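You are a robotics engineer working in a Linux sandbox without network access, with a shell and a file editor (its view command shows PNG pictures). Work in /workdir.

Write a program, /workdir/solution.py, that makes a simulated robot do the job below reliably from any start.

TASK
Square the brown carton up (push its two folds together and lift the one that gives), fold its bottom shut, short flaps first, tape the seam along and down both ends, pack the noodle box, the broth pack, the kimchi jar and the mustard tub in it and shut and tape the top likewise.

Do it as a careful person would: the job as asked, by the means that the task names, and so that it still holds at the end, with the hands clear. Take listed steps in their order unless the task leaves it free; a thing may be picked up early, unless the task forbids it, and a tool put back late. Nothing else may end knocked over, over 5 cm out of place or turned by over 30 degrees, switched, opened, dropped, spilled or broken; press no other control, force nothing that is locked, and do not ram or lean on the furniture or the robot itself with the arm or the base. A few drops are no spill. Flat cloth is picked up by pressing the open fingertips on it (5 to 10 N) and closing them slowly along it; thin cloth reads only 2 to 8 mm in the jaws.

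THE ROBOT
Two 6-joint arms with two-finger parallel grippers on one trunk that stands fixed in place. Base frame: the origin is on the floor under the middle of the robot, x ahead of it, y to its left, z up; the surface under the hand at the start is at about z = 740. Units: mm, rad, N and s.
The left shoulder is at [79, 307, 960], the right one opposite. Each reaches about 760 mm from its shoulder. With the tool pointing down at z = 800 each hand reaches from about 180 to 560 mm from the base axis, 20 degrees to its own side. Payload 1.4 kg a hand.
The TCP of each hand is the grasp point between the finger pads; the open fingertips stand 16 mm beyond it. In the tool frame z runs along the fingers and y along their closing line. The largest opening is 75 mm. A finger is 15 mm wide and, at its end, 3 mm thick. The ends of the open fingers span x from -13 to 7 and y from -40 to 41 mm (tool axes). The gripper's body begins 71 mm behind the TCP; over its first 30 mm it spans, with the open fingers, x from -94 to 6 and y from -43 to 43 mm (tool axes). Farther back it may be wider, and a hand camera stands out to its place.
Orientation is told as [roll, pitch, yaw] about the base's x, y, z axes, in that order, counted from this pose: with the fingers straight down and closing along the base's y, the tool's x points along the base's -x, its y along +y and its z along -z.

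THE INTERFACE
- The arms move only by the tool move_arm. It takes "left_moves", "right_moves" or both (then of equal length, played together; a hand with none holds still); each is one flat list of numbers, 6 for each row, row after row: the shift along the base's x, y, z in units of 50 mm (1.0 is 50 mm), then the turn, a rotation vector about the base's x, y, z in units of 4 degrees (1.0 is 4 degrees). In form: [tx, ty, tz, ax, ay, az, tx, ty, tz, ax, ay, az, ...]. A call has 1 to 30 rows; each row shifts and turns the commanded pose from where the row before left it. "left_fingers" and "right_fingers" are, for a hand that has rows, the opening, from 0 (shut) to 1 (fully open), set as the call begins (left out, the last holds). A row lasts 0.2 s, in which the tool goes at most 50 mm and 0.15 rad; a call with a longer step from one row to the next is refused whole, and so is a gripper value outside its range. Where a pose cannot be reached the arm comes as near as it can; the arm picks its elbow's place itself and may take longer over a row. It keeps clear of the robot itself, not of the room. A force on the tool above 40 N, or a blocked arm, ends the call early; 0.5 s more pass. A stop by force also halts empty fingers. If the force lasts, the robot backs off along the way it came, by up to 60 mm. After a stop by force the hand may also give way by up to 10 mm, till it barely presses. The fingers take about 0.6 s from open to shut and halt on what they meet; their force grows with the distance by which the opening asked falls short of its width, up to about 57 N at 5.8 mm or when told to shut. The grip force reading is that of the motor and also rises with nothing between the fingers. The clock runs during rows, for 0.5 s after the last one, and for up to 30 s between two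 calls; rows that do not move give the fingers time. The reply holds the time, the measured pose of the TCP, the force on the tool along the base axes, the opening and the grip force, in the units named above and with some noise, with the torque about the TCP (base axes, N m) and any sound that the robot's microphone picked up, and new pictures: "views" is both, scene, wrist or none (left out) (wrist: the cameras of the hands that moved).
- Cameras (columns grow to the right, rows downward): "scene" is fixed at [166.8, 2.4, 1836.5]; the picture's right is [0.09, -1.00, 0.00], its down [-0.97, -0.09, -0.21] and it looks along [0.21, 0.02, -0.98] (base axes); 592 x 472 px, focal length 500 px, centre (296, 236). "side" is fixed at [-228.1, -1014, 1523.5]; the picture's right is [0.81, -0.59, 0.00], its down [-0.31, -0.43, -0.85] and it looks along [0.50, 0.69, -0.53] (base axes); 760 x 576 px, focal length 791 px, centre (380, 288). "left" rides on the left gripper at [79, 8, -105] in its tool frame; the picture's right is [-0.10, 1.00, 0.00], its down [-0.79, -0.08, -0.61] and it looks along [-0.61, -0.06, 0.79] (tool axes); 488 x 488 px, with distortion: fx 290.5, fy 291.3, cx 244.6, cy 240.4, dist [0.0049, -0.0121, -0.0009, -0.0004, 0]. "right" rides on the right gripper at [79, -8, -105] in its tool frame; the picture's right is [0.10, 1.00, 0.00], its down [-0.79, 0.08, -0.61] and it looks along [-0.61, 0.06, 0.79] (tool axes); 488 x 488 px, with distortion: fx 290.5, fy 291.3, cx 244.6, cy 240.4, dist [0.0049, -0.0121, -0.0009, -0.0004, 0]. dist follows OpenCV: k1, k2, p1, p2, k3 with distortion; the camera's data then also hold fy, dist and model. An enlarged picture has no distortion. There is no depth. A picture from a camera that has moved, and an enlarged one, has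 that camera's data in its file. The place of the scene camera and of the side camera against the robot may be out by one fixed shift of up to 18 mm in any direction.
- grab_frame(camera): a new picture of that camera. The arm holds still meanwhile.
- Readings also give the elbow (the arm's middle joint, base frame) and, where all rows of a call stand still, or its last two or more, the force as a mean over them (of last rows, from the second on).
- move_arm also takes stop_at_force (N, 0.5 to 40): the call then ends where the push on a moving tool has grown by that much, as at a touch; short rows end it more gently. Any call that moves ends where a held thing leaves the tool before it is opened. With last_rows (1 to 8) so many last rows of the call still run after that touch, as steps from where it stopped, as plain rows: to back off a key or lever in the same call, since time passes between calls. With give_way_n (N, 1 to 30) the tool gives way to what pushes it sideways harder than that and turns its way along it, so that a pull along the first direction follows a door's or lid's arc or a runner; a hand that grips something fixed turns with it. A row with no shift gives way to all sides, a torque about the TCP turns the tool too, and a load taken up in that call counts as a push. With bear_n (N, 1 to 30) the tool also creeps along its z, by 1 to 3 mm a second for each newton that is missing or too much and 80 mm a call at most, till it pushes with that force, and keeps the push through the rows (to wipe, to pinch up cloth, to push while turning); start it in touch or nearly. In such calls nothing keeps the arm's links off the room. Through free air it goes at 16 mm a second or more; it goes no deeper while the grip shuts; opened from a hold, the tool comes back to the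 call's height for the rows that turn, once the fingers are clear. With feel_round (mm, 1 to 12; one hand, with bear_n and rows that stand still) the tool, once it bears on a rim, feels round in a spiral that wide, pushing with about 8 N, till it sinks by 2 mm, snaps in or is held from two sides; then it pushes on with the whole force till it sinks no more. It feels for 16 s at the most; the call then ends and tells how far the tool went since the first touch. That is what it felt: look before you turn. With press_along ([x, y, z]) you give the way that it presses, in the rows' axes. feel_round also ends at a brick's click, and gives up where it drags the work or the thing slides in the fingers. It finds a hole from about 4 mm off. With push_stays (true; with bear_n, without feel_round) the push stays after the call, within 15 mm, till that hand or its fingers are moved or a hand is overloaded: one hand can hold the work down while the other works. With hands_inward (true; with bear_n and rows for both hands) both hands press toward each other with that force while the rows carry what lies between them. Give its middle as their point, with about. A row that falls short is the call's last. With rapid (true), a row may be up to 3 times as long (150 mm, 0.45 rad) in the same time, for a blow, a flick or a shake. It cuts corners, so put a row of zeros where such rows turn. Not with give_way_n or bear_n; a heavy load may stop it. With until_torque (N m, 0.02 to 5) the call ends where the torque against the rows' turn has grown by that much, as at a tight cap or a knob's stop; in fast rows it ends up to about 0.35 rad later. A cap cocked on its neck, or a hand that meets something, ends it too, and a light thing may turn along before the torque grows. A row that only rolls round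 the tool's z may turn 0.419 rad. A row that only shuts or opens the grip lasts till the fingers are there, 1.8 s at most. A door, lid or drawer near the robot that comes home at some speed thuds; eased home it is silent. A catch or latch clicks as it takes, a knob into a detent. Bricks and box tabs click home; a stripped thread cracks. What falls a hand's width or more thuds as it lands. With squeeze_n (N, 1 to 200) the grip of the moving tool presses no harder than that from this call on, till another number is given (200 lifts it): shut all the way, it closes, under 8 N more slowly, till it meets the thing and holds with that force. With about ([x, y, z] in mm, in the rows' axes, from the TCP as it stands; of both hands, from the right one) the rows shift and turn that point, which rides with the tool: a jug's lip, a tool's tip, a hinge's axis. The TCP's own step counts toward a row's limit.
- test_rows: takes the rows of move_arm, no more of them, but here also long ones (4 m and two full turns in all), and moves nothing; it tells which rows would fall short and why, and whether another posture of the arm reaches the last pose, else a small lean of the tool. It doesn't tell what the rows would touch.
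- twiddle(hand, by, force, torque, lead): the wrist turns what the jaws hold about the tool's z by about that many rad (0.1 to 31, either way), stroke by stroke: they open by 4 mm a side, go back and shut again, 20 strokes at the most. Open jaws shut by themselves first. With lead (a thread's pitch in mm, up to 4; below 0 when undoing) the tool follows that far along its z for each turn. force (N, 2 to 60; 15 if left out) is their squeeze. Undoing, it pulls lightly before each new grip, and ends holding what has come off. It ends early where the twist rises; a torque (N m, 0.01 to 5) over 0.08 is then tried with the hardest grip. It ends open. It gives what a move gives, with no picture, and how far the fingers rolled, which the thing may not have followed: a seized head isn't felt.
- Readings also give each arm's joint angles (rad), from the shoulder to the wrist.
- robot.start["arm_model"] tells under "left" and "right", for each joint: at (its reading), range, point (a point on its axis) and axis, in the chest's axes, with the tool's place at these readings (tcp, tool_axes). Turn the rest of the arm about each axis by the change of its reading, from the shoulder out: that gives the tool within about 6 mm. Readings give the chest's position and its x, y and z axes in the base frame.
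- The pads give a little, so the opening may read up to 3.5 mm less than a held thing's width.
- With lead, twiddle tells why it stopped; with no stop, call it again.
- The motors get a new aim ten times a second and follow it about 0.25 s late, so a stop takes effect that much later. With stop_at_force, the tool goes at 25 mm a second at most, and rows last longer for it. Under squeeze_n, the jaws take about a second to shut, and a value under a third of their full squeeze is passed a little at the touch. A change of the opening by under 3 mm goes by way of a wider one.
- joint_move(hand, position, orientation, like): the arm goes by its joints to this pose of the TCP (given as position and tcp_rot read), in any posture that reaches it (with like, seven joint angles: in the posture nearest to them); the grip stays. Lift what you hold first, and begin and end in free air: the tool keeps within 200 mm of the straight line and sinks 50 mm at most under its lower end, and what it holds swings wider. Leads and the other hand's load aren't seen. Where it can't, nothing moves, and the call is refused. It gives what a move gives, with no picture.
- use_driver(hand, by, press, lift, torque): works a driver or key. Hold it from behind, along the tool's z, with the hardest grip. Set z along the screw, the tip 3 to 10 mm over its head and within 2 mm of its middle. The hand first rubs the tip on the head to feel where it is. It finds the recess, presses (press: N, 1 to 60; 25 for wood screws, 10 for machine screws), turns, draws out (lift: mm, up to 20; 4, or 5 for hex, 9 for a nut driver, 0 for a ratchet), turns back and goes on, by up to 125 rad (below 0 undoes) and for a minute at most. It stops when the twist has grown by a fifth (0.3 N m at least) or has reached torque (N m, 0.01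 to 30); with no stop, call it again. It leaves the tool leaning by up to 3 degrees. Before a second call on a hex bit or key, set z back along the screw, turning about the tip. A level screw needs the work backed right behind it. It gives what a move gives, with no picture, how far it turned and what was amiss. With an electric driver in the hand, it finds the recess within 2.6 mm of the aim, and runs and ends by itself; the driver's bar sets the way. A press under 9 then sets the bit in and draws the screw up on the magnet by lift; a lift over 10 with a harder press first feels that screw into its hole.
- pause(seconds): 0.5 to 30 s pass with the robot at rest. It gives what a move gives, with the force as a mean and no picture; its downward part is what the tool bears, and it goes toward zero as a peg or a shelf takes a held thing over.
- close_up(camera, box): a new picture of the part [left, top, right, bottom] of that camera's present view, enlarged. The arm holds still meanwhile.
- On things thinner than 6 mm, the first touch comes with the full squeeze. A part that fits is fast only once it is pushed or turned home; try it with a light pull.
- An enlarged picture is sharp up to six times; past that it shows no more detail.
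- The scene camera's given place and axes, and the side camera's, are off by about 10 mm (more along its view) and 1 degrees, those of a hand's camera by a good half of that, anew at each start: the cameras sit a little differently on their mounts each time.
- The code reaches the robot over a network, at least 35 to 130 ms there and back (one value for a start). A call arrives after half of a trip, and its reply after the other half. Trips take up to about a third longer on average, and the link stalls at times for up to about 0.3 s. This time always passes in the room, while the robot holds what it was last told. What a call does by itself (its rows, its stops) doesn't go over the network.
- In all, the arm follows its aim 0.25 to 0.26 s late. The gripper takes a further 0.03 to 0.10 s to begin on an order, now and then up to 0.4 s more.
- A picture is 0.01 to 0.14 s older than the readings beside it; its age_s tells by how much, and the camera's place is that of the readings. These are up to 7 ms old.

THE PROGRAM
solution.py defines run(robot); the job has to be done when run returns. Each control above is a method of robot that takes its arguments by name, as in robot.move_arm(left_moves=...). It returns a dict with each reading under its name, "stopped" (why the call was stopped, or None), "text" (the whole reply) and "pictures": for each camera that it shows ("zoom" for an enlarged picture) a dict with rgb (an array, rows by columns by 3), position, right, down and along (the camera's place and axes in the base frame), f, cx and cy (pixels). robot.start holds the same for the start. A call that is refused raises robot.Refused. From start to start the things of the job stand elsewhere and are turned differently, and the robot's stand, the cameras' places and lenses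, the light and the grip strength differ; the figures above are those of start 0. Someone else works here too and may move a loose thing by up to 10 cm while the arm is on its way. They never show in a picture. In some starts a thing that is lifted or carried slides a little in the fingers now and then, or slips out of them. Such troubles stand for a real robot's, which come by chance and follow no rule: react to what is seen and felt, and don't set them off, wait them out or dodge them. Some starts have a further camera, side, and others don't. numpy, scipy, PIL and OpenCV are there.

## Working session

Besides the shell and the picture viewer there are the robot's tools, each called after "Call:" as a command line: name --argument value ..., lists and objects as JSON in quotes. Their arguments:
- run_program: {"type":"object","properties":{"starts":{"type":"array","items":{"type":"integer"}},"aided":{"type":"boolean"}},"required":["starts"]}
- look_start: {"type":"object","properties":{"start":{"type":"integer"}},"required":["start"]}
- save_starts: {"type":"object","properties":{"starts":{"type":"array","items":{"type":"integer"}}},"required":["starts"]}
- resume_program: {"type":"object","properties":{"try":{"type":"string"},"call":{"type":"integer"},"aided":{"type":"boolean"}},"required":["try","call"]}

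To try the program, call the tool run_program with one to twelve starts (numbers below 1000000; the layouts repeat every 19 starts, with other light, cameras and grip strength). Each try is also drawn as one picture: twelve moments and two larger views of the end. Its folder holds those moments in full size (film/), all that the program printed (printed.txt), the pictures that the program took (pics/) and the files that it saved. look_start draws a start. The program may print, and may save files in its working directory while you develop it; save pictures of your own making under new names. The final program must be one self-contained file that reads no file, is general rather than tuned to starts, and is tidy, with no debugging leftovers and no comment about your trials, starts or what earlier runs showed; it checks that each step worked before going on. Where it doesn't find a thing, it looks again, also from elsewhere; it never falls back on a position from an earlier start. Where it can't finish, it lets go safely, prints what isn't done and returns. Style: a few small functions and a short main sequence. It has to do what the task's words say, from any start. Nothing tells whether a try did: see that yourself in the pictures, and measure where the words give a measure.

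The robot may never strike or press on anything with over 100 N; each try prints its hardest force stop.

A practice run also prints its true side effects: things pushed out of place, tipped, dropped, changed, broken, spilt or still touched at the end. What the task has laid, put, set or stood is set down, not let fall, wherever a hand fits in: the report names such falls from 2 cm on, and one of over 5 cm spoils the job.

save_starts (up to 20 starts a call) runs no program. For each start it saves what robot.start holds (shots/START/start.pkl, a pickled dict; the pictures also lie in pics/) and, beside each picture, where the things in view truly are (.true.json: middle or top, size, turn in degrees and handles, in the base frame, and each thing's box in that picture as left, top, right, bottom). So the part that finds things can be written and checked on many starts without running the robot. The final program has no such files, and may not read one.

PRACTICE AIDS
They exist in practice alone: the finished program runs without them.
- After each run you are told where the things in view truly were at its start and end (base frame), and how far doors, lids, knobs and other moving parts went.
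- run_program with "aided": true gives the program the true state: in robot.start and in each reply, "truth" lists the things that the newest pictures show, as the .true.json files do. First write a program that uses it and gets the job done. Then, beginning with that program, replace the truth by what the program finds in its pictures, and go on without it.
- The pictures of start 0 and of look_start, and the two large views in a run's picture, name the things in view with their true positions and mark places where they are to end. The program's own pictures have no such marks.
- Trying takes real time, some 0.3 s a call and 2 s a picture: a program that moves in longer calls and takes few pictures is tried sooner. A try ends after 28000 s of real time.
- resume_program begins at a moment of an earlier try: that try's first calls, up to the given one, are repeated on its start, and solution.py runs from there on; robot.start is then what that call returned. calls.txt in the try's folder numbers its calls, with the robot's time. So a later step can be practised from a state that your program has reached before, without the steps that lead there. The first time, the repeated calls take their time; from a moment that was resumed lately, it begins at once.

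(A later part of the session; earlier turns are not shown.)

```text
truly, parts that move: brown carton left wall turns from 90 (shut) to 0 (open) degrees: 2 at the start, 2 to 135 on the way, 87.4 at the end; brown carton left bottom flap turns from 90 (shut) to 0 (open) degrees: 0 at the start, 0 to 159.7 on the way, 89.7 at the end; brown carton front bottom flap turns from 90 (shut) to 0 (open) degrees: 0 at the start, -1.3 to 90.5 on the way, 90 at the end; brown carton back wall turns from 90 (shut) to 0 (open) degrees: 178 at the start, 45 to 178 on the way, 92.6 at the end; brown carton back bottom flap turns from 90 (shut) to 0 (open) degrees: 0 at the start, -36.1 to 90.5 on the way, 90 at the end; brown carton left top flap turns from 90 (shut) to 0 (open) degrees: 0 at the start, -1.4 to 160.1 on the way, 96.6 at the end; brown carton front top flap turns from 90 (shut) to 0 (open) degrees: 0 at the start, -36.1 to 90.5 on the way, 90.5 at the end; brown carton right wall turns from 90 (shut) to 0 (open) degrees: 2 at the start, 2 to 135 on the way, 87.4 at the end
Mishap: stopped in row 8 (right hand): the held thing left the tool; the commanded pose is now the measured one

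start 104: the program ran to its end; ended at 1233 s after 548 calls; force stops 0; side effects: none; picture: runs/084_start104/film.png
truly, at the start (base frame, mm): noodle box middle [439.0, 121.0, 757.0], turned 1.0 degrees; brown carton inside top [402.0, -175.0, 818.0], turned -90.0 degrees; broth pack middle [373.0, 21.0, 772.0], turned -75.0 degrees; kimchi jar middle [485.0, -4.0, 770.0], turned -62.0 degrees; mustard tub middle [613.0, 77.0, 760.0], turned 56.0 degrees; brown carton front bottom flap middle [358.0, -175.0, 742.0], turned to 0.0 degrees (shut 90.0, open 0.0); brown carton back bottom flap middle [359.0, -325.0, 751.0], turned to 0.0 degrees (shut 90.0, open 0.0); brown carton left bottom flap middle [362.0, -140.0, 748.0], turned to 0.0 degrees (shut 90.0, open 0.0); tie ring middle [358.0, 435.0, 746.0], turned -45.0 degrees; brown carton right bottom flap middle [363.0, -360.0, 744.0], turned to -0.0 degrees (shut 90.0, open 0.0); brown carton back wall middle [453.0, -324.0, 751.0], turned to 178.0 degrees (shut 90.0, open 0.0); brown carton left wall middle [452.0, -139.0, 748.0], turned to 2.0 degrees (shut 90.0, open 0.0); brown carton right wall middle [453.0, -360.0, 744.0], turned to 2.0 degrees (shut 90.0, open 0.0); splash pan middle [375.0, 260.0, 749.0], turned -78.0 degrees; brown carton front top flap middle [546.0, -174.0, 742.0], turned to 0.0 degrees (shut 90.0, open 0.0); brown carton back top flap middle [547.0, -324.0, 751.0], turned to 0.0 degrees (shut 90.0, open 0.0)
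truly, at the end (base frame, mm): brown carton middle [456.0, -111.0, 797.0], turned -38.0 degrees; noodle box middle [417.0, -145.0, 764.0], turned 142.0 degrees; brown carton inside top [409.0, -172.0, 748.0], turned -38.0 degrees; broth pack middle [384.0, -201.0, 775.0], turned -37.0 degrees; kimchi jar middle [426.0, -157.0, 811.0], turned -82.0 degrees; mustard tub middle [393.0, -199.0, 827.0], turned -47.0 degrees; tie ring middle [358.0, 435.0, 746.0], turned -45.0 degrees; red tape gun middle [423.0, -512.0, 769.0], turned 14.0 degrees; splash pan middle [375.0, 260.0, 749.0], turned -78.0 degrees; brown carton back wall middle [367.0, -236.0, 797.0], turned to 92.5 degrees (shut 90.0, open 0.0); brown carton back top flap middle [390.0, -206.0, 853.0], turned to 90.3 degrees (shut 90.0, open 0.0); kimchi pot middle [165.0, -895.0, 763.0], turned -90.0 degrees; pickled radish pot middle [255.0, -895.0, 763.0], turned -90.0 degrees
truly, parts that move: brown carton front bottom flap turns from 90 (shut) to 0 (open) degrees: 0 at the start, -1.5 to 90.5 on the way, 90 at the end; brown carton back bottom flap turns from 90 (shut) to 0 (open) degrees: 0 at the start, -36.2 to 90.4 on the way, 90 at the end; brown carton left bottom flap turns from 90 (shut) to 0 (open) degrees: 0 at the start, 0 to 160.7 on the way, 89.7 at the end; brown carton right bottom flap turns from 90 (shut) to 0 (open) degrees: -0 at the start, -0 to 155.5 on the way, 89.7 at the end; brown carton back wall turns from 90 (shut) to 0 (open) degrees: 178 at the start, 45 to 178 on the way, 92.5 at the end; brown carton left wall turns from 90 (shut) to 0 (open) degrees: 2 at the start, 2 to 135 on the way, 87.5 at the end; brown carton right wall turns from 90 (shut) to 0 (open) degrees: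 2 at the start, 2 to 135 on the way, 87.5 at the end; brown carton front top flap turns from 90 (shut) to 0 (open) degrees: 0 at the start, -35.6 to 90.4 on the way, 90.4 at the end
Mishap: stopped in row 8 (left hand): the held thing left the tool; the commanded pose is now the measured one

start 105: the program ran to its end; ended at 1237 s after 588 calls; force stops 0; side effects: none; picture: runs/084_start105/film.png
truly, at the start (base frame, mm): brown carton middle [450.0, -175.0, 742.0], turned -90.0 degrees; noodle box middle [396.0, 88.0, 757.0], turned 0.0 degrees; brown carton inside top [400.0, -175.0, 818.0], turned -90.0 degrees; broth pack middle [619.0, 63.0, 772.0], turned -35.0 degrees; kimchi jar middle [408.0, -4.0, 770.0], turned -122.0 degrees; mustard tub middle [546.0, 166.0, 760.0], turned 133.0 degrees; brown carton front bottom flap middle [356.0, -175.0, 742.0], turned to 0.0 degrees (shut 90.0, open 0.0); brown carton left bottom flap middle [360.0, -140.0, 748.0], turned to 0.0 degrees (shut 90.0, open 0.0); brown carton back bottom flap middle [356.0, -325.0, 751.0], turned to 0.0 degrees (shut 90.0, open 0.0); brown carton left wall middle [450.0, -140.0, 748.0], turned to 2.0 degrees (shut 90.0, open 0.0); brown carton right bottom flap middle [360.0, -360.0, 744.0], turned to -0.0 degrees (shut 90.0, open 0.0); brown carton back wall middle [450.0, -325.0, 751.0], turned to 178.0 degrees (shut 90.0, open 0.0); splash pan middle [375.0, 260.0, 749.0], turned -78.0 degrees; brown carton right wall middle [450.0, -360.0, 744.0], turned to 2.0 degrees (shut 90.0, open 0.0); brown carton left top flap middle [540.0, -140.0, 748.0], turned to 0.0 degrees (shut 90.0, open 0.0); brown carton front top flap middle [544.0, -175.0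, 742.0], turned to 0.0 degrees (shut 90.0, open 0.0)
truly, at the end (base frame, mm): brown carton middle [443.0, -116.0, 797.0], turned -37.0 degrees; noodle box middle [404.0, -156.0, 764.0], turned -35.0 degrees; brown carton inside top [397.0, -178.0, 748.0], turned -37.0 degrees; broth pack middle [368.0, -214.0, 775.0], turned -33.0 degrees; kimchi jar middle [409.0, -162.0, 811.0], turned -133.0 degrees; mustard tub middle [375.0, -206.0, 827.0], turned 27.0 degrees; tie ring middle [358.0, 435.0, 746.0], turned -45.0 degrees; brown carton back top flap middle [371.0, -217.0, 877.0], turned to 51.2 degrees (shut 90.0, open 0.0); brown carton back wall middle [353.0, -241.0, 797.0], turned to 91.1 degrees (shut 90.0, open 0.0); brown carton right top flap middle [457.0, -223.0, 849.0], turned to 89.5 degrees (shut 90.0, open 0.0); splash pan middle [375.0, 260.0, 749.0], turned -78.0 degrees
truly, parts that move: brown carton front bottom flap turns from 90 (shut) to 0 (open) degrees: 0 at the start, 0 to 90.6 on the way, 90 at the end; brown carton left bottom flap turns from 90 (shut) to 0 (open) degrees: 0 at the start, 0 to 154.2 on the way, 89.7 at the end; brown carton back bottom flap turns from 90 (shut) to 0 (open) degrees: 0 at the start, -30.2 to 90.8 on the way, 90 at the end; brown carton left wall turns from 90 (shut) to 0 (open) degrees: 2 at the start, 2 to 135 on the way, 88.9 at the end; brown carton right bottom flap turns from 90 (shut) to 0 (open) degrees: -0 at the start, -0 to 154.6 on the way, 89.7 at the end; brown carton back wall turns from 90 (shut) to 0 (open) degrees: 178 at the start, 45 to 178 on the way, 91.1 at the end; brown carton right wall turns from 90 (shut) to 0 (open) degrees: 2 at the start, 2 to 135 on the way, 88.9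 at the end; brown carton left top flap turns from 90 (shut) to 0 (open) degrees: 0 at the start, -1 to 152.3 on the way, 91.8 at the end
Mishap: the kimchi jar is not where it was
Mishap: stopped in row 7 (right hand): the held thing left the tool; the commanded pose is now the measured one
Mishap: the tape gun is not in sight
Mishap: the tape gun is not in sight
Mishap: the tape gun is not in sight
Mishap: the tape gun is not in sight
Mishap: the tape gun is not in sight
Mishap: the tape gun is not in sight
Mishap: the tape gun is not in sight
Stopped, as it failed 8 times. Not done: tape the top, put the tape gun back.

start 106: the program ran to its end; ended at 767 s after 349 calls; force stops 0; side effects: none; picture: runs/084_start106/film.png
truly, at the start (base frame, mm): brown carton middle [315.0, -206.0, 742.0], turned -92.0 degrees; noodle box middle [350.0, 59.0, 757.0], turned -86.0 degrees; brown carton inside top [265.0, -204.0, 818.0], turned -92.0 degrees; broth pack middle [442.0, -8.0, 772.0], turned 45.0 degrees; kimchi jar middle [220.0, -1.0, 770.0], turned -58.0 degrees; mustard tub middle [429.0, 169.0, 760.0], turned -130.0 degrees; brown carton left wall middle [316.0, -171.0, 748.0], turned to 2.0 degrees (shut 90.0, open 0.0); brown carton left top flap middle [406.0, -175.0, 748.0], turned to 0.0 degrees (shut 90.0, open 0.0); brown carton front top flap middle [409.0, -210.0, 742.0], turned to 0.0 degrees (shut 90.0, open 0.0); brown carton left bottom flap middle [226.0, -168.0, 748.0], turned to 0.0 degrees (shut 90.0, open 0.0); brown carton front bottom flap middle [221.0, -203.0, 742.0], turned to 0.0 degrees (shut 90.0, open 0.0); brown carton back wall middle [309.0, -356.0, 751.0], turned to 178.0 degrees (shut 90.0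, open 0.0); brown carton back top flap middle [403.0, -360.0, 751.0], turned to 0.0 degrees (shut 90.0, open 0.0); brown carton back bottom flap middle [215.0, -352.0, 751.0], turned to 0.0 degrees (shut 90.0, open 0.0); brown carton right wall middle [308.0, -391.0, 744.0], turned to 2.0 degrees (shut 90.0, open 0.0); splash pan middle [275.0, 260.0, 749.0], turned -78.0 degrees
truly, at the end (base frame, mm): brown carton middle [460.0, -170.0, 797.0], turned -89.0 degrees; noodle box middle [345.0, 32.0, 757.0], turned 4.0 degrees; brown carton inside top [383.0, -171.0, 748.0], turned -89.0 degrees; broth pack middle [466.0, 104.0, 772.0], turned 43.0 degrees; kimchi jar middle [264.0, 115.0, 770.0], turned -59.0 degrees; mustard tub middle [429.0, 169.0, 760.0], turned -130.0 degrees; tie ring middle [258.0, 435.0, 746.0], turned -45.0 degrees; brown carton right top flap middle [385.0, -286.0, 887.0], turned to -0.0 degrees (shut 90.0, open 0.0); red tape gun middle [409.0, -530.0, 769.0], turned 36.0 degrees; brown carton right wall middle [385.0, -286.0, 797.0], turned to 87.4 degrees (shut 90.0, open 0.0); splash pan middle [275.0, 260.0, 749.0], turned -78.0 degrees; brown carton back top flap middle [307.0, -179.0, 891.0], turned to 0.9 degrees (shut 90.0, open 0.0); cup washer foot middle [435.0, 385.0, 759.0], turned -90.0 degrees; brown carton back wall middle [306.0, -179.0, 797.0], turned to 92.6 degrees (shut 90.0, open 0.0); brown carton right bottom flap middle [383.0, -248.0, 748.0], turned to 93.7 degrees (shut 90.0, open 0.0)
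truly, parts that move: brown carton left wall turns from 90 (shut) to 0 (open) degrees: 2 at the start, 2 to 135 on the way, 87.4 at the end; brown carton left top flap turns from 90 (shut) to 0 (open) degrees: 0 at the start, 0 to 0 on the way, 0 at the end; brown carton front top flap turns from 90 (shut) to 0 (open) degrees: 0 at the start, -33.8 to 5.7 on the way, -2.6 at the end; brown carton left bottom flap turns from 90 (shut) to 0 (open) degrees: 0 at the start, 0 to 162.3 on the way, 95 at the end; brown carton front bottom flap turns from 90 (shut) to 0 (open) degrees: 0 at the start, -1.5 to 90.5 on the way, 90.3 at the end; brown carton back wall turns from 90 (shut) to 0 (open) degrees: 178 at the start, 45 to 178 on the way, 92.6 at the end; brown carton back top flap turns from 90 (shut) to 0 (open) degrees: 0 at the start, -0.1 to 1.8 on the way, 0.9 at the end; brown carton back bottom flap turns from 90 (shut) to 0 (open) degrees: 0 at the start, -34.6 to 90.8 on the way, 90.3 at the end
Mishap: the noodle box is not where it was
Mishap: the noodle box is not where it was
Mishap: the noodle box is not where it was
Mishap: the noodle box is not where it was
Mishap: the noodle box is not where it was
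Mishap: the noodle box is not where it was
Mishap: the noodle box is not where it was
Mishap: the noodle box is not where it was
Stopped, as it failed 8 times. Not done: pack the noodle box, pack the broth pack, pack the kimchi jar, pack the mustard tub, fold the short top flaps, fold the long top flaps, tape the top, put the tape gun back.
```

```bash
cd /workdir && mkdir -p old/src_084 && cp src/*.py old/src_084/ && for s in 95 101 102 106 105; do echo == $s; ls runs/084_start$s; ls runs/084_start$s/pics/*.png | tail -22 | xargs -n1 basename | tr '\n' ' '; echo; done; tail -5 runs/084_start106/calls.txt | cut -c1-300; cat tools/cat.py; diff <(cat old/src_081/goods.py) src/goods.py
```

```text
== 95
calls.txt
film
film.png
pics
printed.txt
solution.py
360_scene.png 362_right.png 364_right.png 376_scene.png 378_right.png 380_right.png 391_scene.png 402_scene.png 404_left.png 406_left.png 417_scene.png 420_right.png 422_right.png 432_scene.png 442_scene.png 452_scene.png 462_scene.png 472_scene.png 482_scene.png 492_scene.png 502_scene.png 512_scene.png 
== 101
calls.txt
film
film.png
pics
printed.txt
solution.py
400_left.png 403_right.png 405_right.png 415_scene.png 417_left.png 421_right.png 423_right.png 425_right.png 427_right.png 439_scene.png 441_left.png 444_left.png 446_left.png 457_scene.png 460_right.png 462_right.png 473_scene.png 475_left.png 479_right.png 487_scene.png 490_right.png 498_scene.png 
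== 102
calls.txt
film
film.png
pics
printed.txt
solution.py
144_right.png 146_right.png 156_right.png 158_right.png 160_right.png 242_scene.png 250_scene.png 258_scene.png 271_scene.png 273_left.png 275_left.png 287_scene.png 289_right.png 291_right.png 298_scene.png 300_scene.png 302_scene.png 304_scene.png 306_scene.png 308_scene.png 310_scene.png 312_scene.png 
== 106
calls.txt
film
film.png
pics
printed.txt
solution.py
272_scene.png 280_scene.png 291_scene.png 293_left.png 295_left.png 307_scene.png 310_right.png 317_scene.png 320_right.png 327_scene.png 329_left.png 336_scene.png 339_right.png 346_scene.png 348_left.png 355_scene.png 357_left.png 364_scene.png 366_left.png 373_scene.png 375_left.png 382_scene.png 
== 105
calls.txt
film
film.png
pics
printed.txt
solution.py
567_scene.png 569_right.png 571_right.png 573_right.png 575_right.png 577_right.png 579_right.png 586_scene.png 588_right.png 590_right.png 592_right.png 594_right.png 596_right.png 598_right.png 605_scene.png 607_right.png 609_right.png 611_right.png 613_right.png 615_right.png 617_right.png 624_scene.png 
345 758.1 s move_arm
346 759.4 s move_arm
347 764.8 s move_arm
348 764.8 s grab_frame
349 766.8 s pause
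import sys,cv2,numpy as np
# usage: cat.py out cols scale files...
out,cols,sc=sys.argv[1],int(sys.argv[2]),float(sys.argv[3])
ims=[cv2.imread(f) for f in sys.argv[4:]]
ims=[cv2.resize(i,None,fx=sc,fy=sc,interpolation=cv2.INTER_AREA if sc<1 else cv2.INTER_CUBIC) for i in ims]
H=max(i.shape[0] for i in ims);W=max(i.shape[1] for i in ims)
def pad(i,f):
    o=np.zeros((H,W,3),np.uint8);o[:i.shape[0],:i.shape[1]]=i
    cv2.putText(o,f.split('/')[-1][:-4],(4,14),0,0.5,(0,0,255),1);return o
ims=[pad(i,f) for i,f in zip(ims,sys.argv[4:])]
while len(ims)%cols: ims.append(np.zeros((H,W,3),np.uint8))
a=np.vstack([np.hstack(ims[r:r+cols]) for r in range(0,len(ims),cols)])
cv2.imwrite(out,a);print(a.shape)
7c7,8
<     return np.unique(np.vstack([(part + (part[:, None] - part) * k / 3).reshape(-1, 3) for part in parts for k in (0, 1)]), axis=0)
---
>     points = [(part + (part[:, None] - part) * k / 3).reshape(-1, 3) for part in parts for k in (0, 1)]
>     return np.unique(np.vstack(points), axis=0)
10,12c11,15
< HAND_BODY = filled(block(102, 86, 23, vec(-47, 0, -85)), block(34, 50, 34, vec(80, 0, -139)), block(70, 70, 100, vec(-44, 0, -230)))
< OPEN_FINGERS = np.vstack([filled(finger(side, OPENING)[1::2]) for side in (-1, 1)] + [block(101, 124, 10, vec(-45, 0, -62))])
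< OPEN_HAND = np.vstack([HAND_BODY, OPEN_FINGERS])
---
> # The room that the gripper's body, the camera and the wrist take on their way to a grip, and that of the open fingers.
> HAND_BODY = filled(block(102, 86, 93, vec(-47, 0, -155)), block(34, 50, 104, vec(80, 0, -209)),
>                    block(70, 70, 100, vec(-44, 0, -230)))
> OPEN_FINGERS = [filled(finger(side, OPENING)[1::2]) for side in (-1, 1)]
> OPEN_HAND = np.vstack([HAND_BODY, *OPEN_FINGERS, block(101, 124, 10, vec(-45, 0, -62))])
20c23,24
< PACKING = {'noodle box': Berth(-20, 8, (25, 9), -90, None, [(0, 155), (-16, 135), (-16, 105), (14, 98), (14, 58), (0, 55)]),
---
> PACKING = {'noodle box': Berth(-20, 8, (25, 9), -90, None,
>                                [(0, 155), (-16, 135), (-16, 105), (14, 98), (14, 58), (0, 55)]),
30c34,35
<     return place.world(np.array([(a, b, 0) for a in np.linspace(-0.5, 0.5, 11) * length for b in np.linspace(-0.5, 0.5, 4) * width]))
---
>     points = product(np.linspace(-0.5, 0.5, 11) * length, np.linspace(-0.5, 0.5, 4) * width, [0])
>     return place.world(np.array(list(points)))
45c50
<     """Ways to grip a thing from above, each as its awkwardness, the fingertips' place and the tool's axes in its frame."""
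---
>     """Ways to grip a thing from above: their awkwardness, and the fingertips' place and tool's axes in its frame."""
53,54c58,59
< def tipping_grasps(name, look, tip):
<     """Pairs of grasps: of a thing on its side, and of the same thing once a quarter turn of the hand has stood it up."""
---
> def tipping_grasps(name, look):
>     """Pairs of grasps: of a thing on its side, and of the same once a quarter turn of the hand has stood it up."""
58c63
<         ways = (look.size[2], turn(Z, end) @ R), (GROCERIES[name].size[2], tip.T @ R)
---
>         ways = (look.size[2], turn(Z, end) @ R), (GROCERIES[name].size[2], TIP_OVER.T @ R)
64c69
<     """How awkward a grasp is at a place, by its lean and by what the hand comes near; infinite where it cannot be made."""
---
>     """How awkward a grasp is at a place, by its lean and what the hand comes near; infinite if it cannot be made."""
97c102,103
<         way = start.distance(place) / 60 + abs(by) / 60 + max(norm(place.origin[:2] - SHOULDER['left'][:2]) - 440, 0) / 20
---
>         stretch = max(norm(place.origin[:2] - SHOULDER['left'][:2]) - 440, 0)
>         way = start.distance(place) / 60 + abs(by) / 60 + stretch / 20
110c116
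<     """Where a thing stands. The left hand goes looking for one that is hidden or has fallen, and stands it up if it lies."""
---
>     """Where a thing stands. The left hand looks for one that is hidden or has fallen, and stands it up if it lies."""
115,116c121,123
<         looks = toppled(usual) if name in scene.fallen and usual.size[0] < OPENING else {}
<         shape, scene.things[name] = scene.search(scene.rig.left, [usual, *looks], [scene.fallen.get(name, places[0]), *places])
---
>         looks = [toppled(usual)] if name in scene.fallen and usual.size[0] < OPENING else []
>         likeliest = scene.fallen.get(name, places[0])
>         shape, scene.things[name] = scene.search(scene.rig.left, [usual, *looks], [likeliest, *places])
123c130
<             move_aside(scene, name, lambda place: 0, shape, tipping_grasps(name, shape, looks[shape]))
---
>             move_aside(scene, name, lambda place: 0, shape, tipping_grasps(name, shape))
141,142c148,151
<         check(seen and seen.distance(place) < 45 and abs(seen.azimuth - place.azimuth) < 20, 'the %s is not where it was' % name)
<         hand.table, agreed = np.clip(seen.origin[2], TABLE - 1, TABLE + 10), seen.distance(place) < 6 and len(distances) == 1
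---
>         check(seen and seen.distance(place) < 45 and abs(seen.azimuth - place.azimuth) < 20,
>               'the %s is not where it was' % name)
>         hand.table = np.clip(seen.origin[2], TABLE - 1, TABLE + 10)
>         agreed = seen.distance(place) < 6 and len(distances) == 1
147c156,157
<     check(hand.go(hand.pose(*behind(0)), stop_at_force=12) or hand.where()[2] < behind(8)[0][2], 'the fingers landed on the %s' % name)
---
>     untouched = hand.go(hand.pose(*behind(0)), stop_at_force=12)
>     check(untouched or hand.where()[2] < behind(8)[0][2], 'the fingers landed on the %s' % name)
154c164
<     check(abs(hand.width - GROCERIES[name].size[:2]).min() < 7, 'the fingers missed the %s' % name)
---
>     check(abs(hand.width - GROCERIES[name].size).min() < 7, 'the fingers missed the %s' % name)
173c183
<     """Bring a thing elsewhere with the left hand: just above the table where the way is free, else over what stands on it."""
---
>     """Bring a thing elsewhere with the left hand: just above the table where the way is free, else higher."""
181c191,192
<     if first is last and all(room_for(scene, name, zones, at) > 9 and effort(scene, hand, zones, at, last) < 9 for at in way[1:-1]):
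---
>     free = (room_for(scene, name, zones, at) > 9 and effort(scene, hand, zones, at, last) < 9 for at in way[1:-1])
>     if first is last and all(free):
190a202
>     return place
202c214
<     """Move the groceries that stand in or close to these zones, if possible to where they will not be in the way again."""
---
>     """Move the groceries that stand in or close to these zones, if possible to where they stay out of the way."""
207c219,221
<         return np.inf if gap(name, place, zones + [turning_zone(scene)]) < 10 else 4 * (gap(name, place, [handover_zone(scene)]) < 10)
---
>         if gap(name, place, zones + [turning_zone(scene)]) < 10:
>             return np.inf
>         return 4 * (gap(name, place, [handover_zone(scene)]) < 10)
211,212c225
<             crowds = [zones + [Zone(scene.things[name], *GROCERIES[name].size[:2], margin=margin)] for margin in (45, 90)]
<             make_room(scene, name, drawback, crowds, keep)
---
>             make_room(scene, name, drawback, [zones + [around(scene, name, margin)] for margin in (45, 90)], keep)
215a229,232
> def around(scene, name, margin):
>     return Zone(locate(scene, name), *GROCERIES[name].size[:2], margin=margin)
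> 
> 
229c246,247
<         return next((8 - margin for margin in (8, 4) if packing_grasp(scene, name, place, margin)), 10)
---
>         tried = sum(place.distance(other) < 30 for other in scene.handovers[name])
>         return 12 * tried + next((8 - margin for margin in (8, 4) if packing_grasp(scene, name, place, margin)), 10)
231,233c249,251
<     around = Zone(locate(scene, name), *GROCERIES[name].size[:2], margin=60)
<     make_room(scene, name, drawback, [[handover_zone(scene)], [handover_zone(scene, 30)], [handover_zone(scene, 60), around]])
<     move_aside(scene, name, drawback)
---
>     crowds = [handover_zone(scene)], [handover_zone(scene, 30)], [handover_zone(scene, 60), around(scene, name, 60)]
>     make_room(scene, name, drawback, crowds)
>     scene.handovers[name].append(move_aside(scene, name, drawback))
243c261,262
<     return aim(-Z, scene.carton.moved(by=PACKING[name].camera - 90).along), TIP + (GROCERIES[name].size[2] - GRIP_DEPTH) * Z
---
>     R = aim(-Z, scene.carton.moved(by=PACKING[name].camera - 90).along)
>     return R, TIP + (GROCERIES[name].size[2] - GRIP_DEPTH) * Z
259c278,279
<     hand.go(*hand.route(scene.carton.at(0, PACKING[name].across / 2, UPRIGHT + 45) - scene.errors[name], R, RIM + 25, foot), speed=150)
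---
>     over = scene.carton.at(0, PACKING[name].across / 2, UPRIGHT + 45) - scene.errors[name]
>     hand.go(*hand.route(over, R, RIM + 25, foot), speed=150)
291c311
<     """Put a thing into the carton, look where it came to stand, and set that right; one that fell in is set down anew."""
---
>     """Put a thing into the carton, look where it stands and set that right; one that fell in is set down anew."""
299c319,321
<         if seen is None or name not in scene.things and np.all(abs(scene.carton.local(seen)[:2] - (0, berth.across)) < berth.play):
---
>         if seen is None:
>             return
>         if name not in scene.things and np.all(abs(scene.carton.local(seen)[:2] - (0, berth.across)) < berth.play):
```

```bash
cd /workdir && P=runs/084_start106/pics; python3 tools/cat.py view/a.png 4 0.8 $P/{293_left,307_scene,310_right,320_right,329_left,339_right,348_left,375_left}.png runs/084_start102/pics/{273_left,287_scene,289_right,291_right}.png; P=runs/084_start101/pics; python3 tools/cat.py view/b.png 4 0.8 $(ls $P/*.png | tail -44 | head -20); ls $P/*.png | tail -44 | xargs -n1 basename | tr '\n' ' '; cat $P/479_right.json
```

```text
(1170, 1896, 3)
(1950, 1896, 3)
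295_right.png 308_scene.png 310_left.png 312_left.png 323_scene.png 326_right.png 328_right.png 330_right.png 332_right.png 344_scene.png 346_left.png 349_right.png 351_right.png 362_scene.png 364_left.png 367_left.png 369_left.png 380_scene.png 383_right.png 385_right.png 387_right.png 398_scene.png 400_left.png 403_right.png 405_right.png 415_scene.png 417_left.png 421_right.png 423_right.png 425_right.png 427_right.png 439_scene.png 441_left.png 444_left.png 446_left.png 457_scene.png 460_right.png 462_right.png 473_scene.png 475_left.png 479_right.png 487_scene.png 490_right.png 498_scene.png {"position": [396.2, 95.6, 977.6], "right": [-0.0772, -0.997, 0.0001], "down": [-0.7906, 0.0613, 0.6093], "along": [-0.6074, 0.047, -0.793], "f": 290.5, "cx": 244.6, "cy": 240.4, "fy": 291.3, "dist": [0.0049, -0.0121, -0.0009, -0.0004, 0], "model": "radial", "age_s": 0.029}
```

View /workdir/view/a.png

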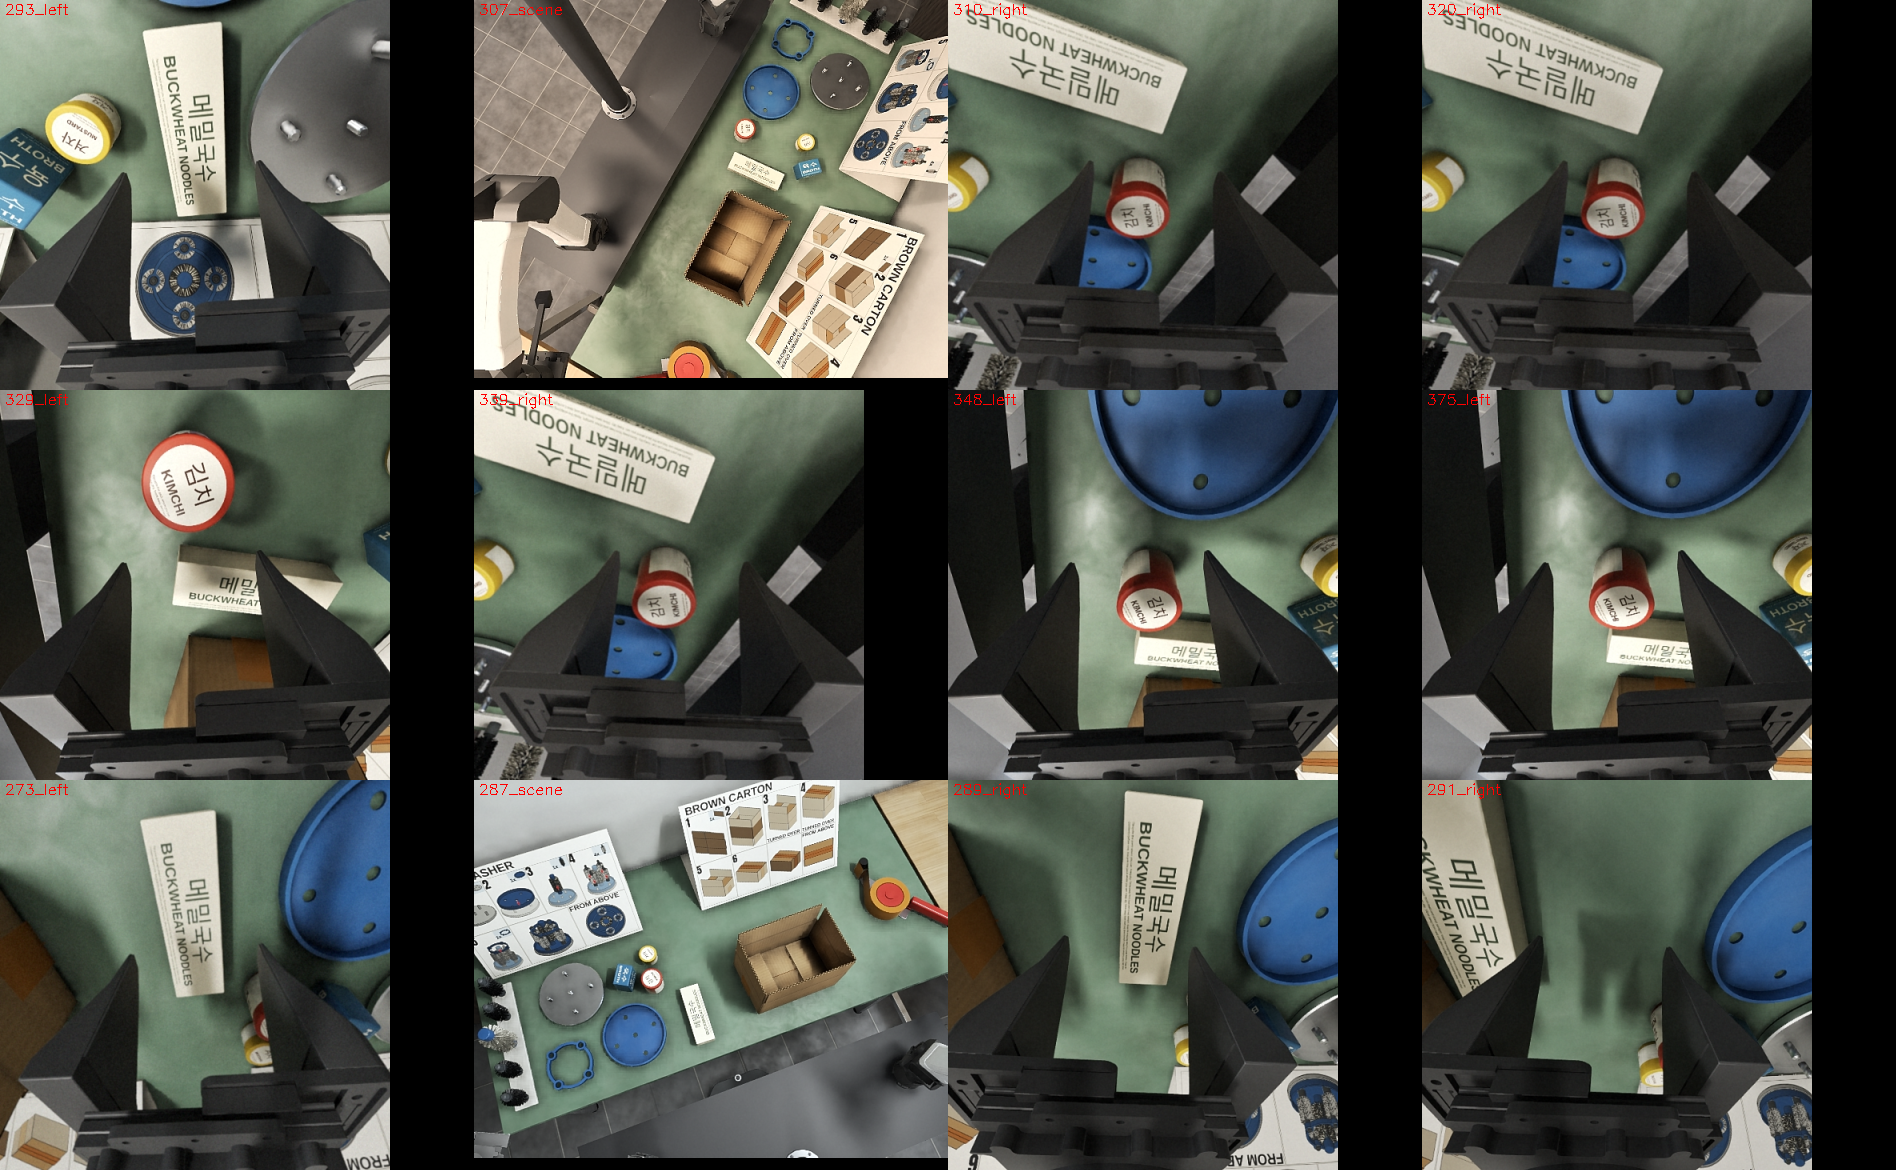

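View /workdir/view/b.png

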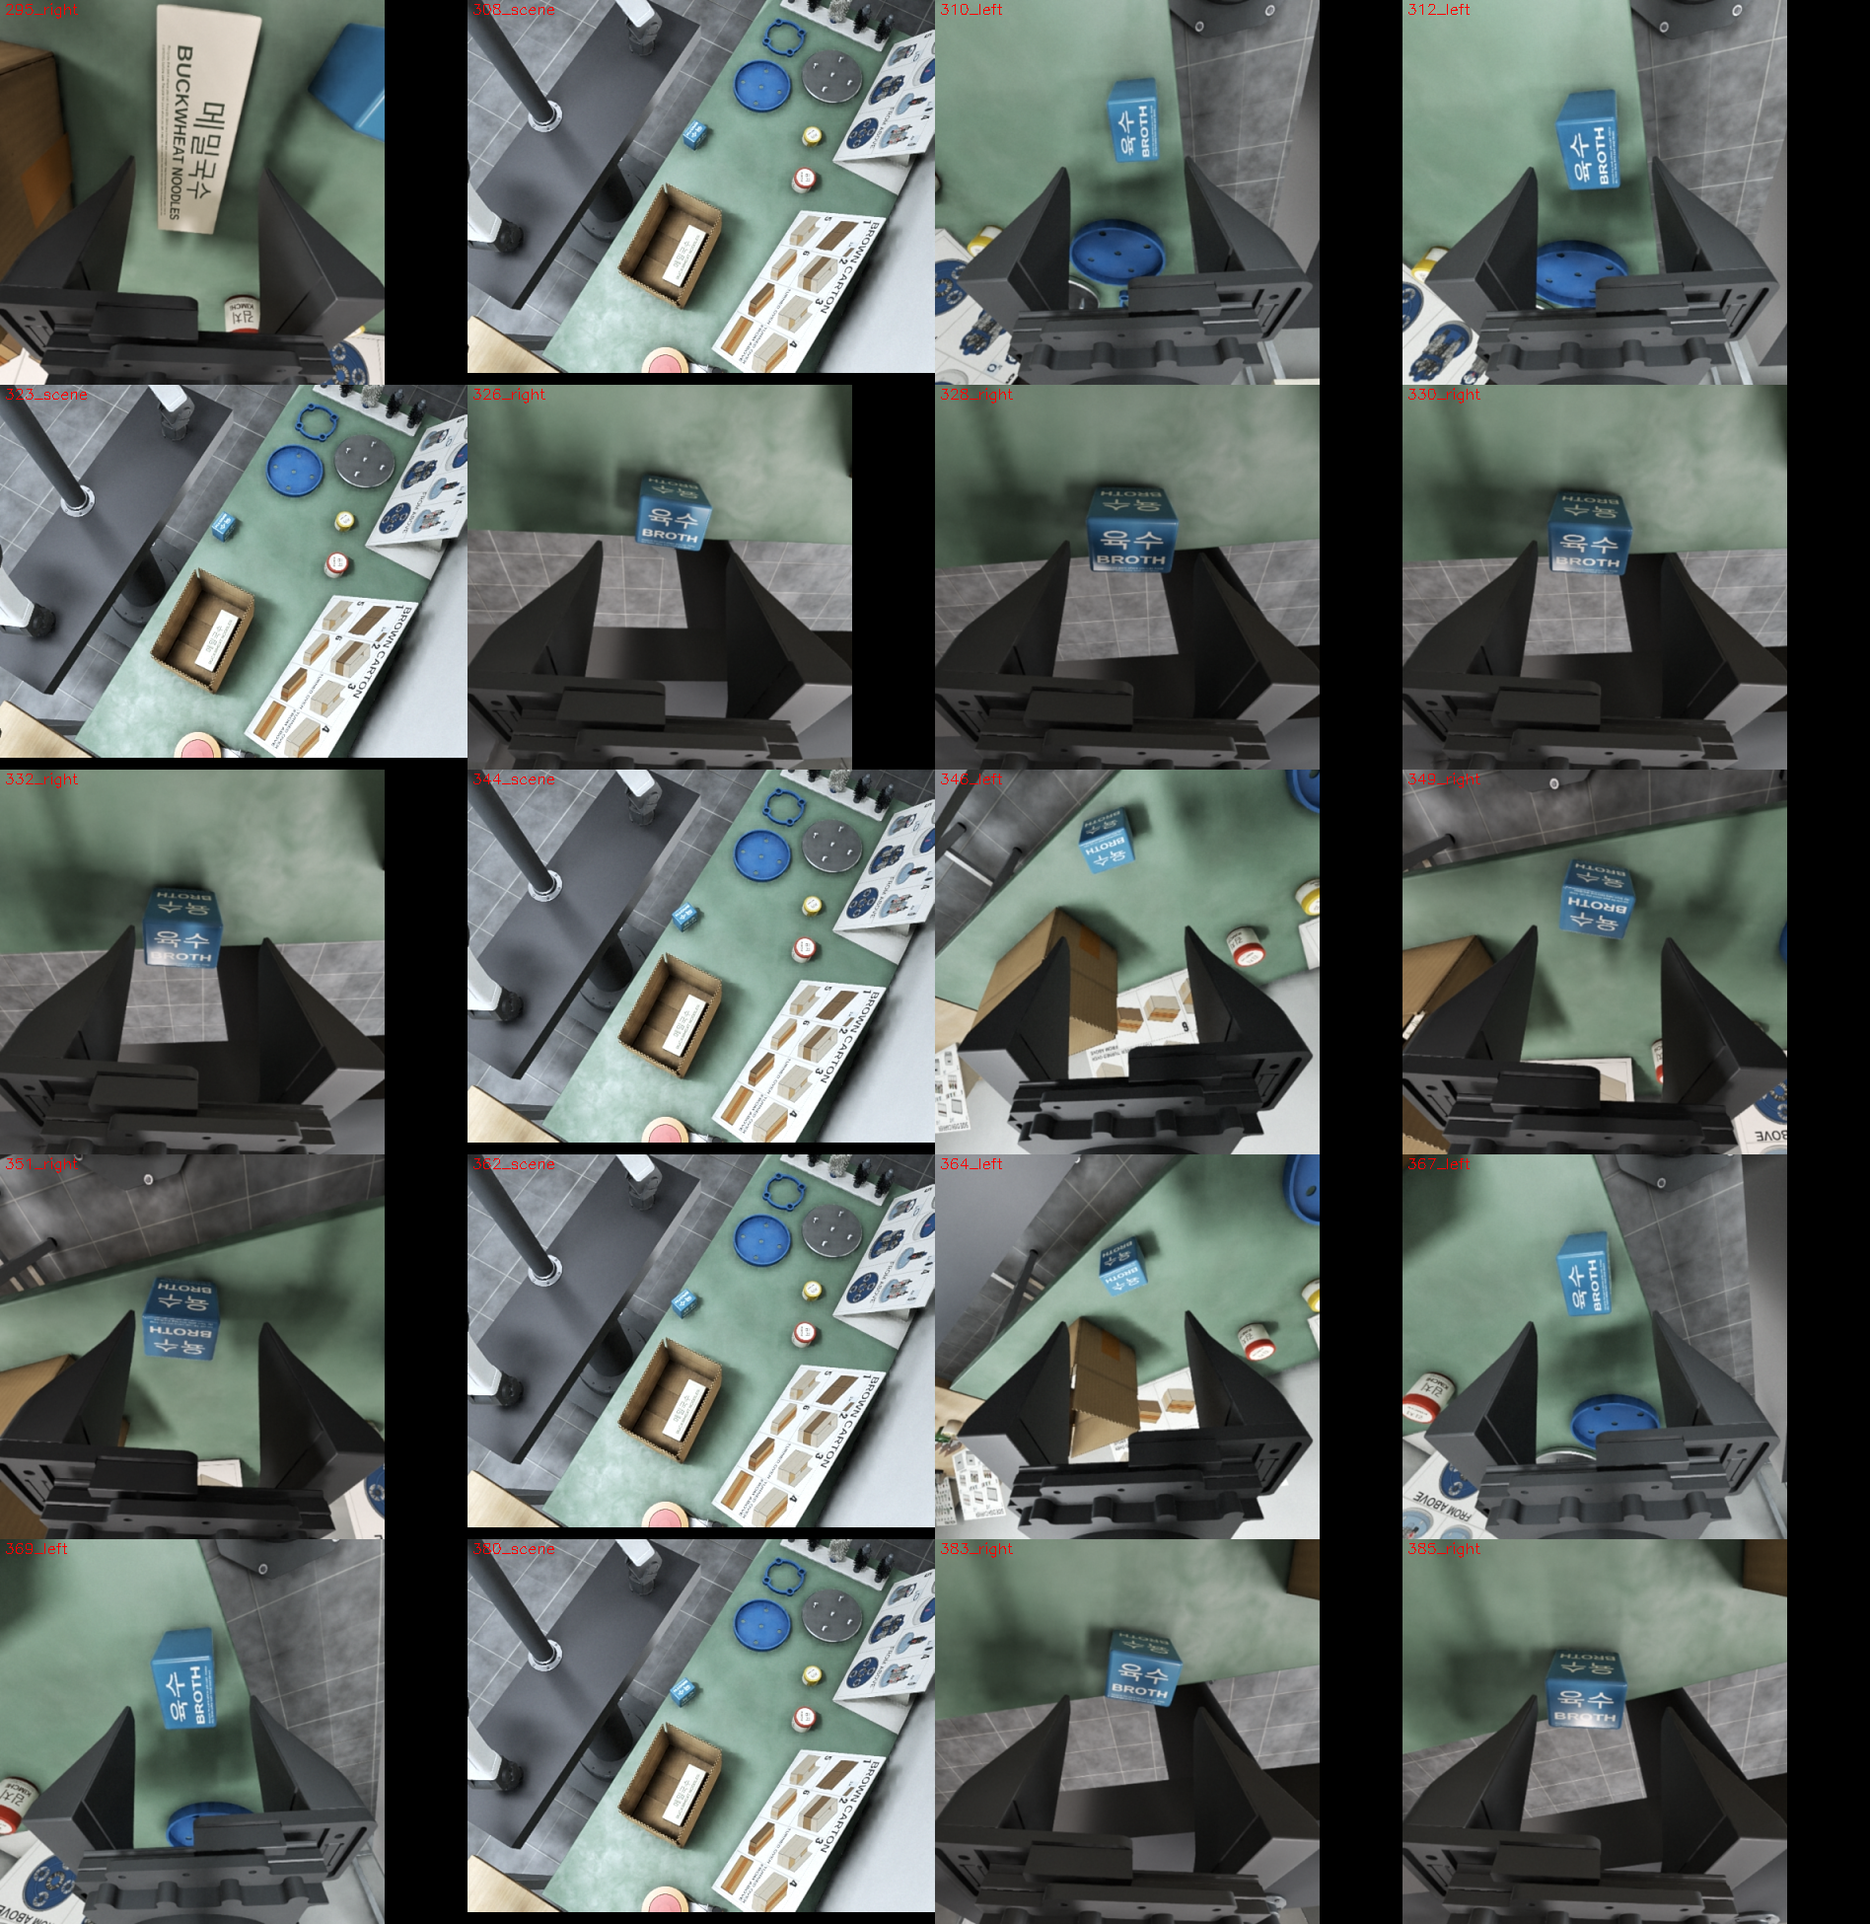

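```bash
cd /workdir && P=runs/084_start95/pics; python3 tools/cat.py view/a.png 4 0.8 $P/{360_scene,362_right,376_scene,380_right,391_scene,417_scene,422_right,432_scene,442_scene,452_scene,462_scene,512_scene}.png; ls runs/084_start105/pics/*.png | tail -62 | head -28 | xargs -n1 basename | tr '\n' ' '; P=runs/084_start105/pics; python3 tools/cat.py view/b.png 4 0.8 $(ls $P/*.png | tail -58 | head -16); cat runs/084_start101/pics/{326,328,330,332,349,351}_right.json | tr '}' '\n' | cut -c1-150
```

```text
(1170, 1896, 3)
419_scene.png 422_right.png 424_right.png 437_scene.png 444_scene.png 456_scene.png 464_scene.png 466_right.png 468_right.png 470_right.png 472_right.png 483_scene.png 491_scene.png 493_right.png 495_right.png 497_right.png 499_right.png 501_right.png 503_right.png 510_scene.png 512_right.png 514_right.png 516_right.png 518_right.png 520_right.png 522_right.png 529_scene.png 531_right.png (1560, 1896, 3)
{"position": [377.5, 156.8, 976.9], "right": [-0.0096, -0.9999, 0.0054], "down": [-0.7929, 0.0109, 0.6093], "along": [-0.6093, 0.0016, -0.793], "f": 2
{"position": [372.4, 138.2, 935.6], "right": [-0.143, -0.9897, 0.0029], "down": [-0.7822, 0.1148, 0.6125], "along": [-0.6065, 0.0853, -0.7905], "f": 2
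{"position": [381.8, 135.2, 945.3], "right": [-0.0923, -0.9957, 0.005], "down": [-0.7864, 0.076, 0.613], "along": [-0.6108, 0.0527, -0.79], "f": 290.5
{"position": [390.9, 130.7, 948.0], "right": [-0.0951, -0.9955, 0.0009], "down": [-0.7887, 0.076, 0.6101], "along": [-0.6074, 0.0573, -0.7923], "f": 2
{"position": [199.3, 157.2, 976.4], "right": [0.2327, 0.9726, 0.0049], "down": [0.7662, -0.1865, 0.615], "along": [0.599, -0.1393, -0.7885], "f": 290.
{"position": [185.7, 179.5, 948.2], "right": [0.3133, 0.9497, -0.003], "down": [0.7482, -0.245, 0.6167], "along": [0.5849, -0.1955, -0.7872], "f": 290
```

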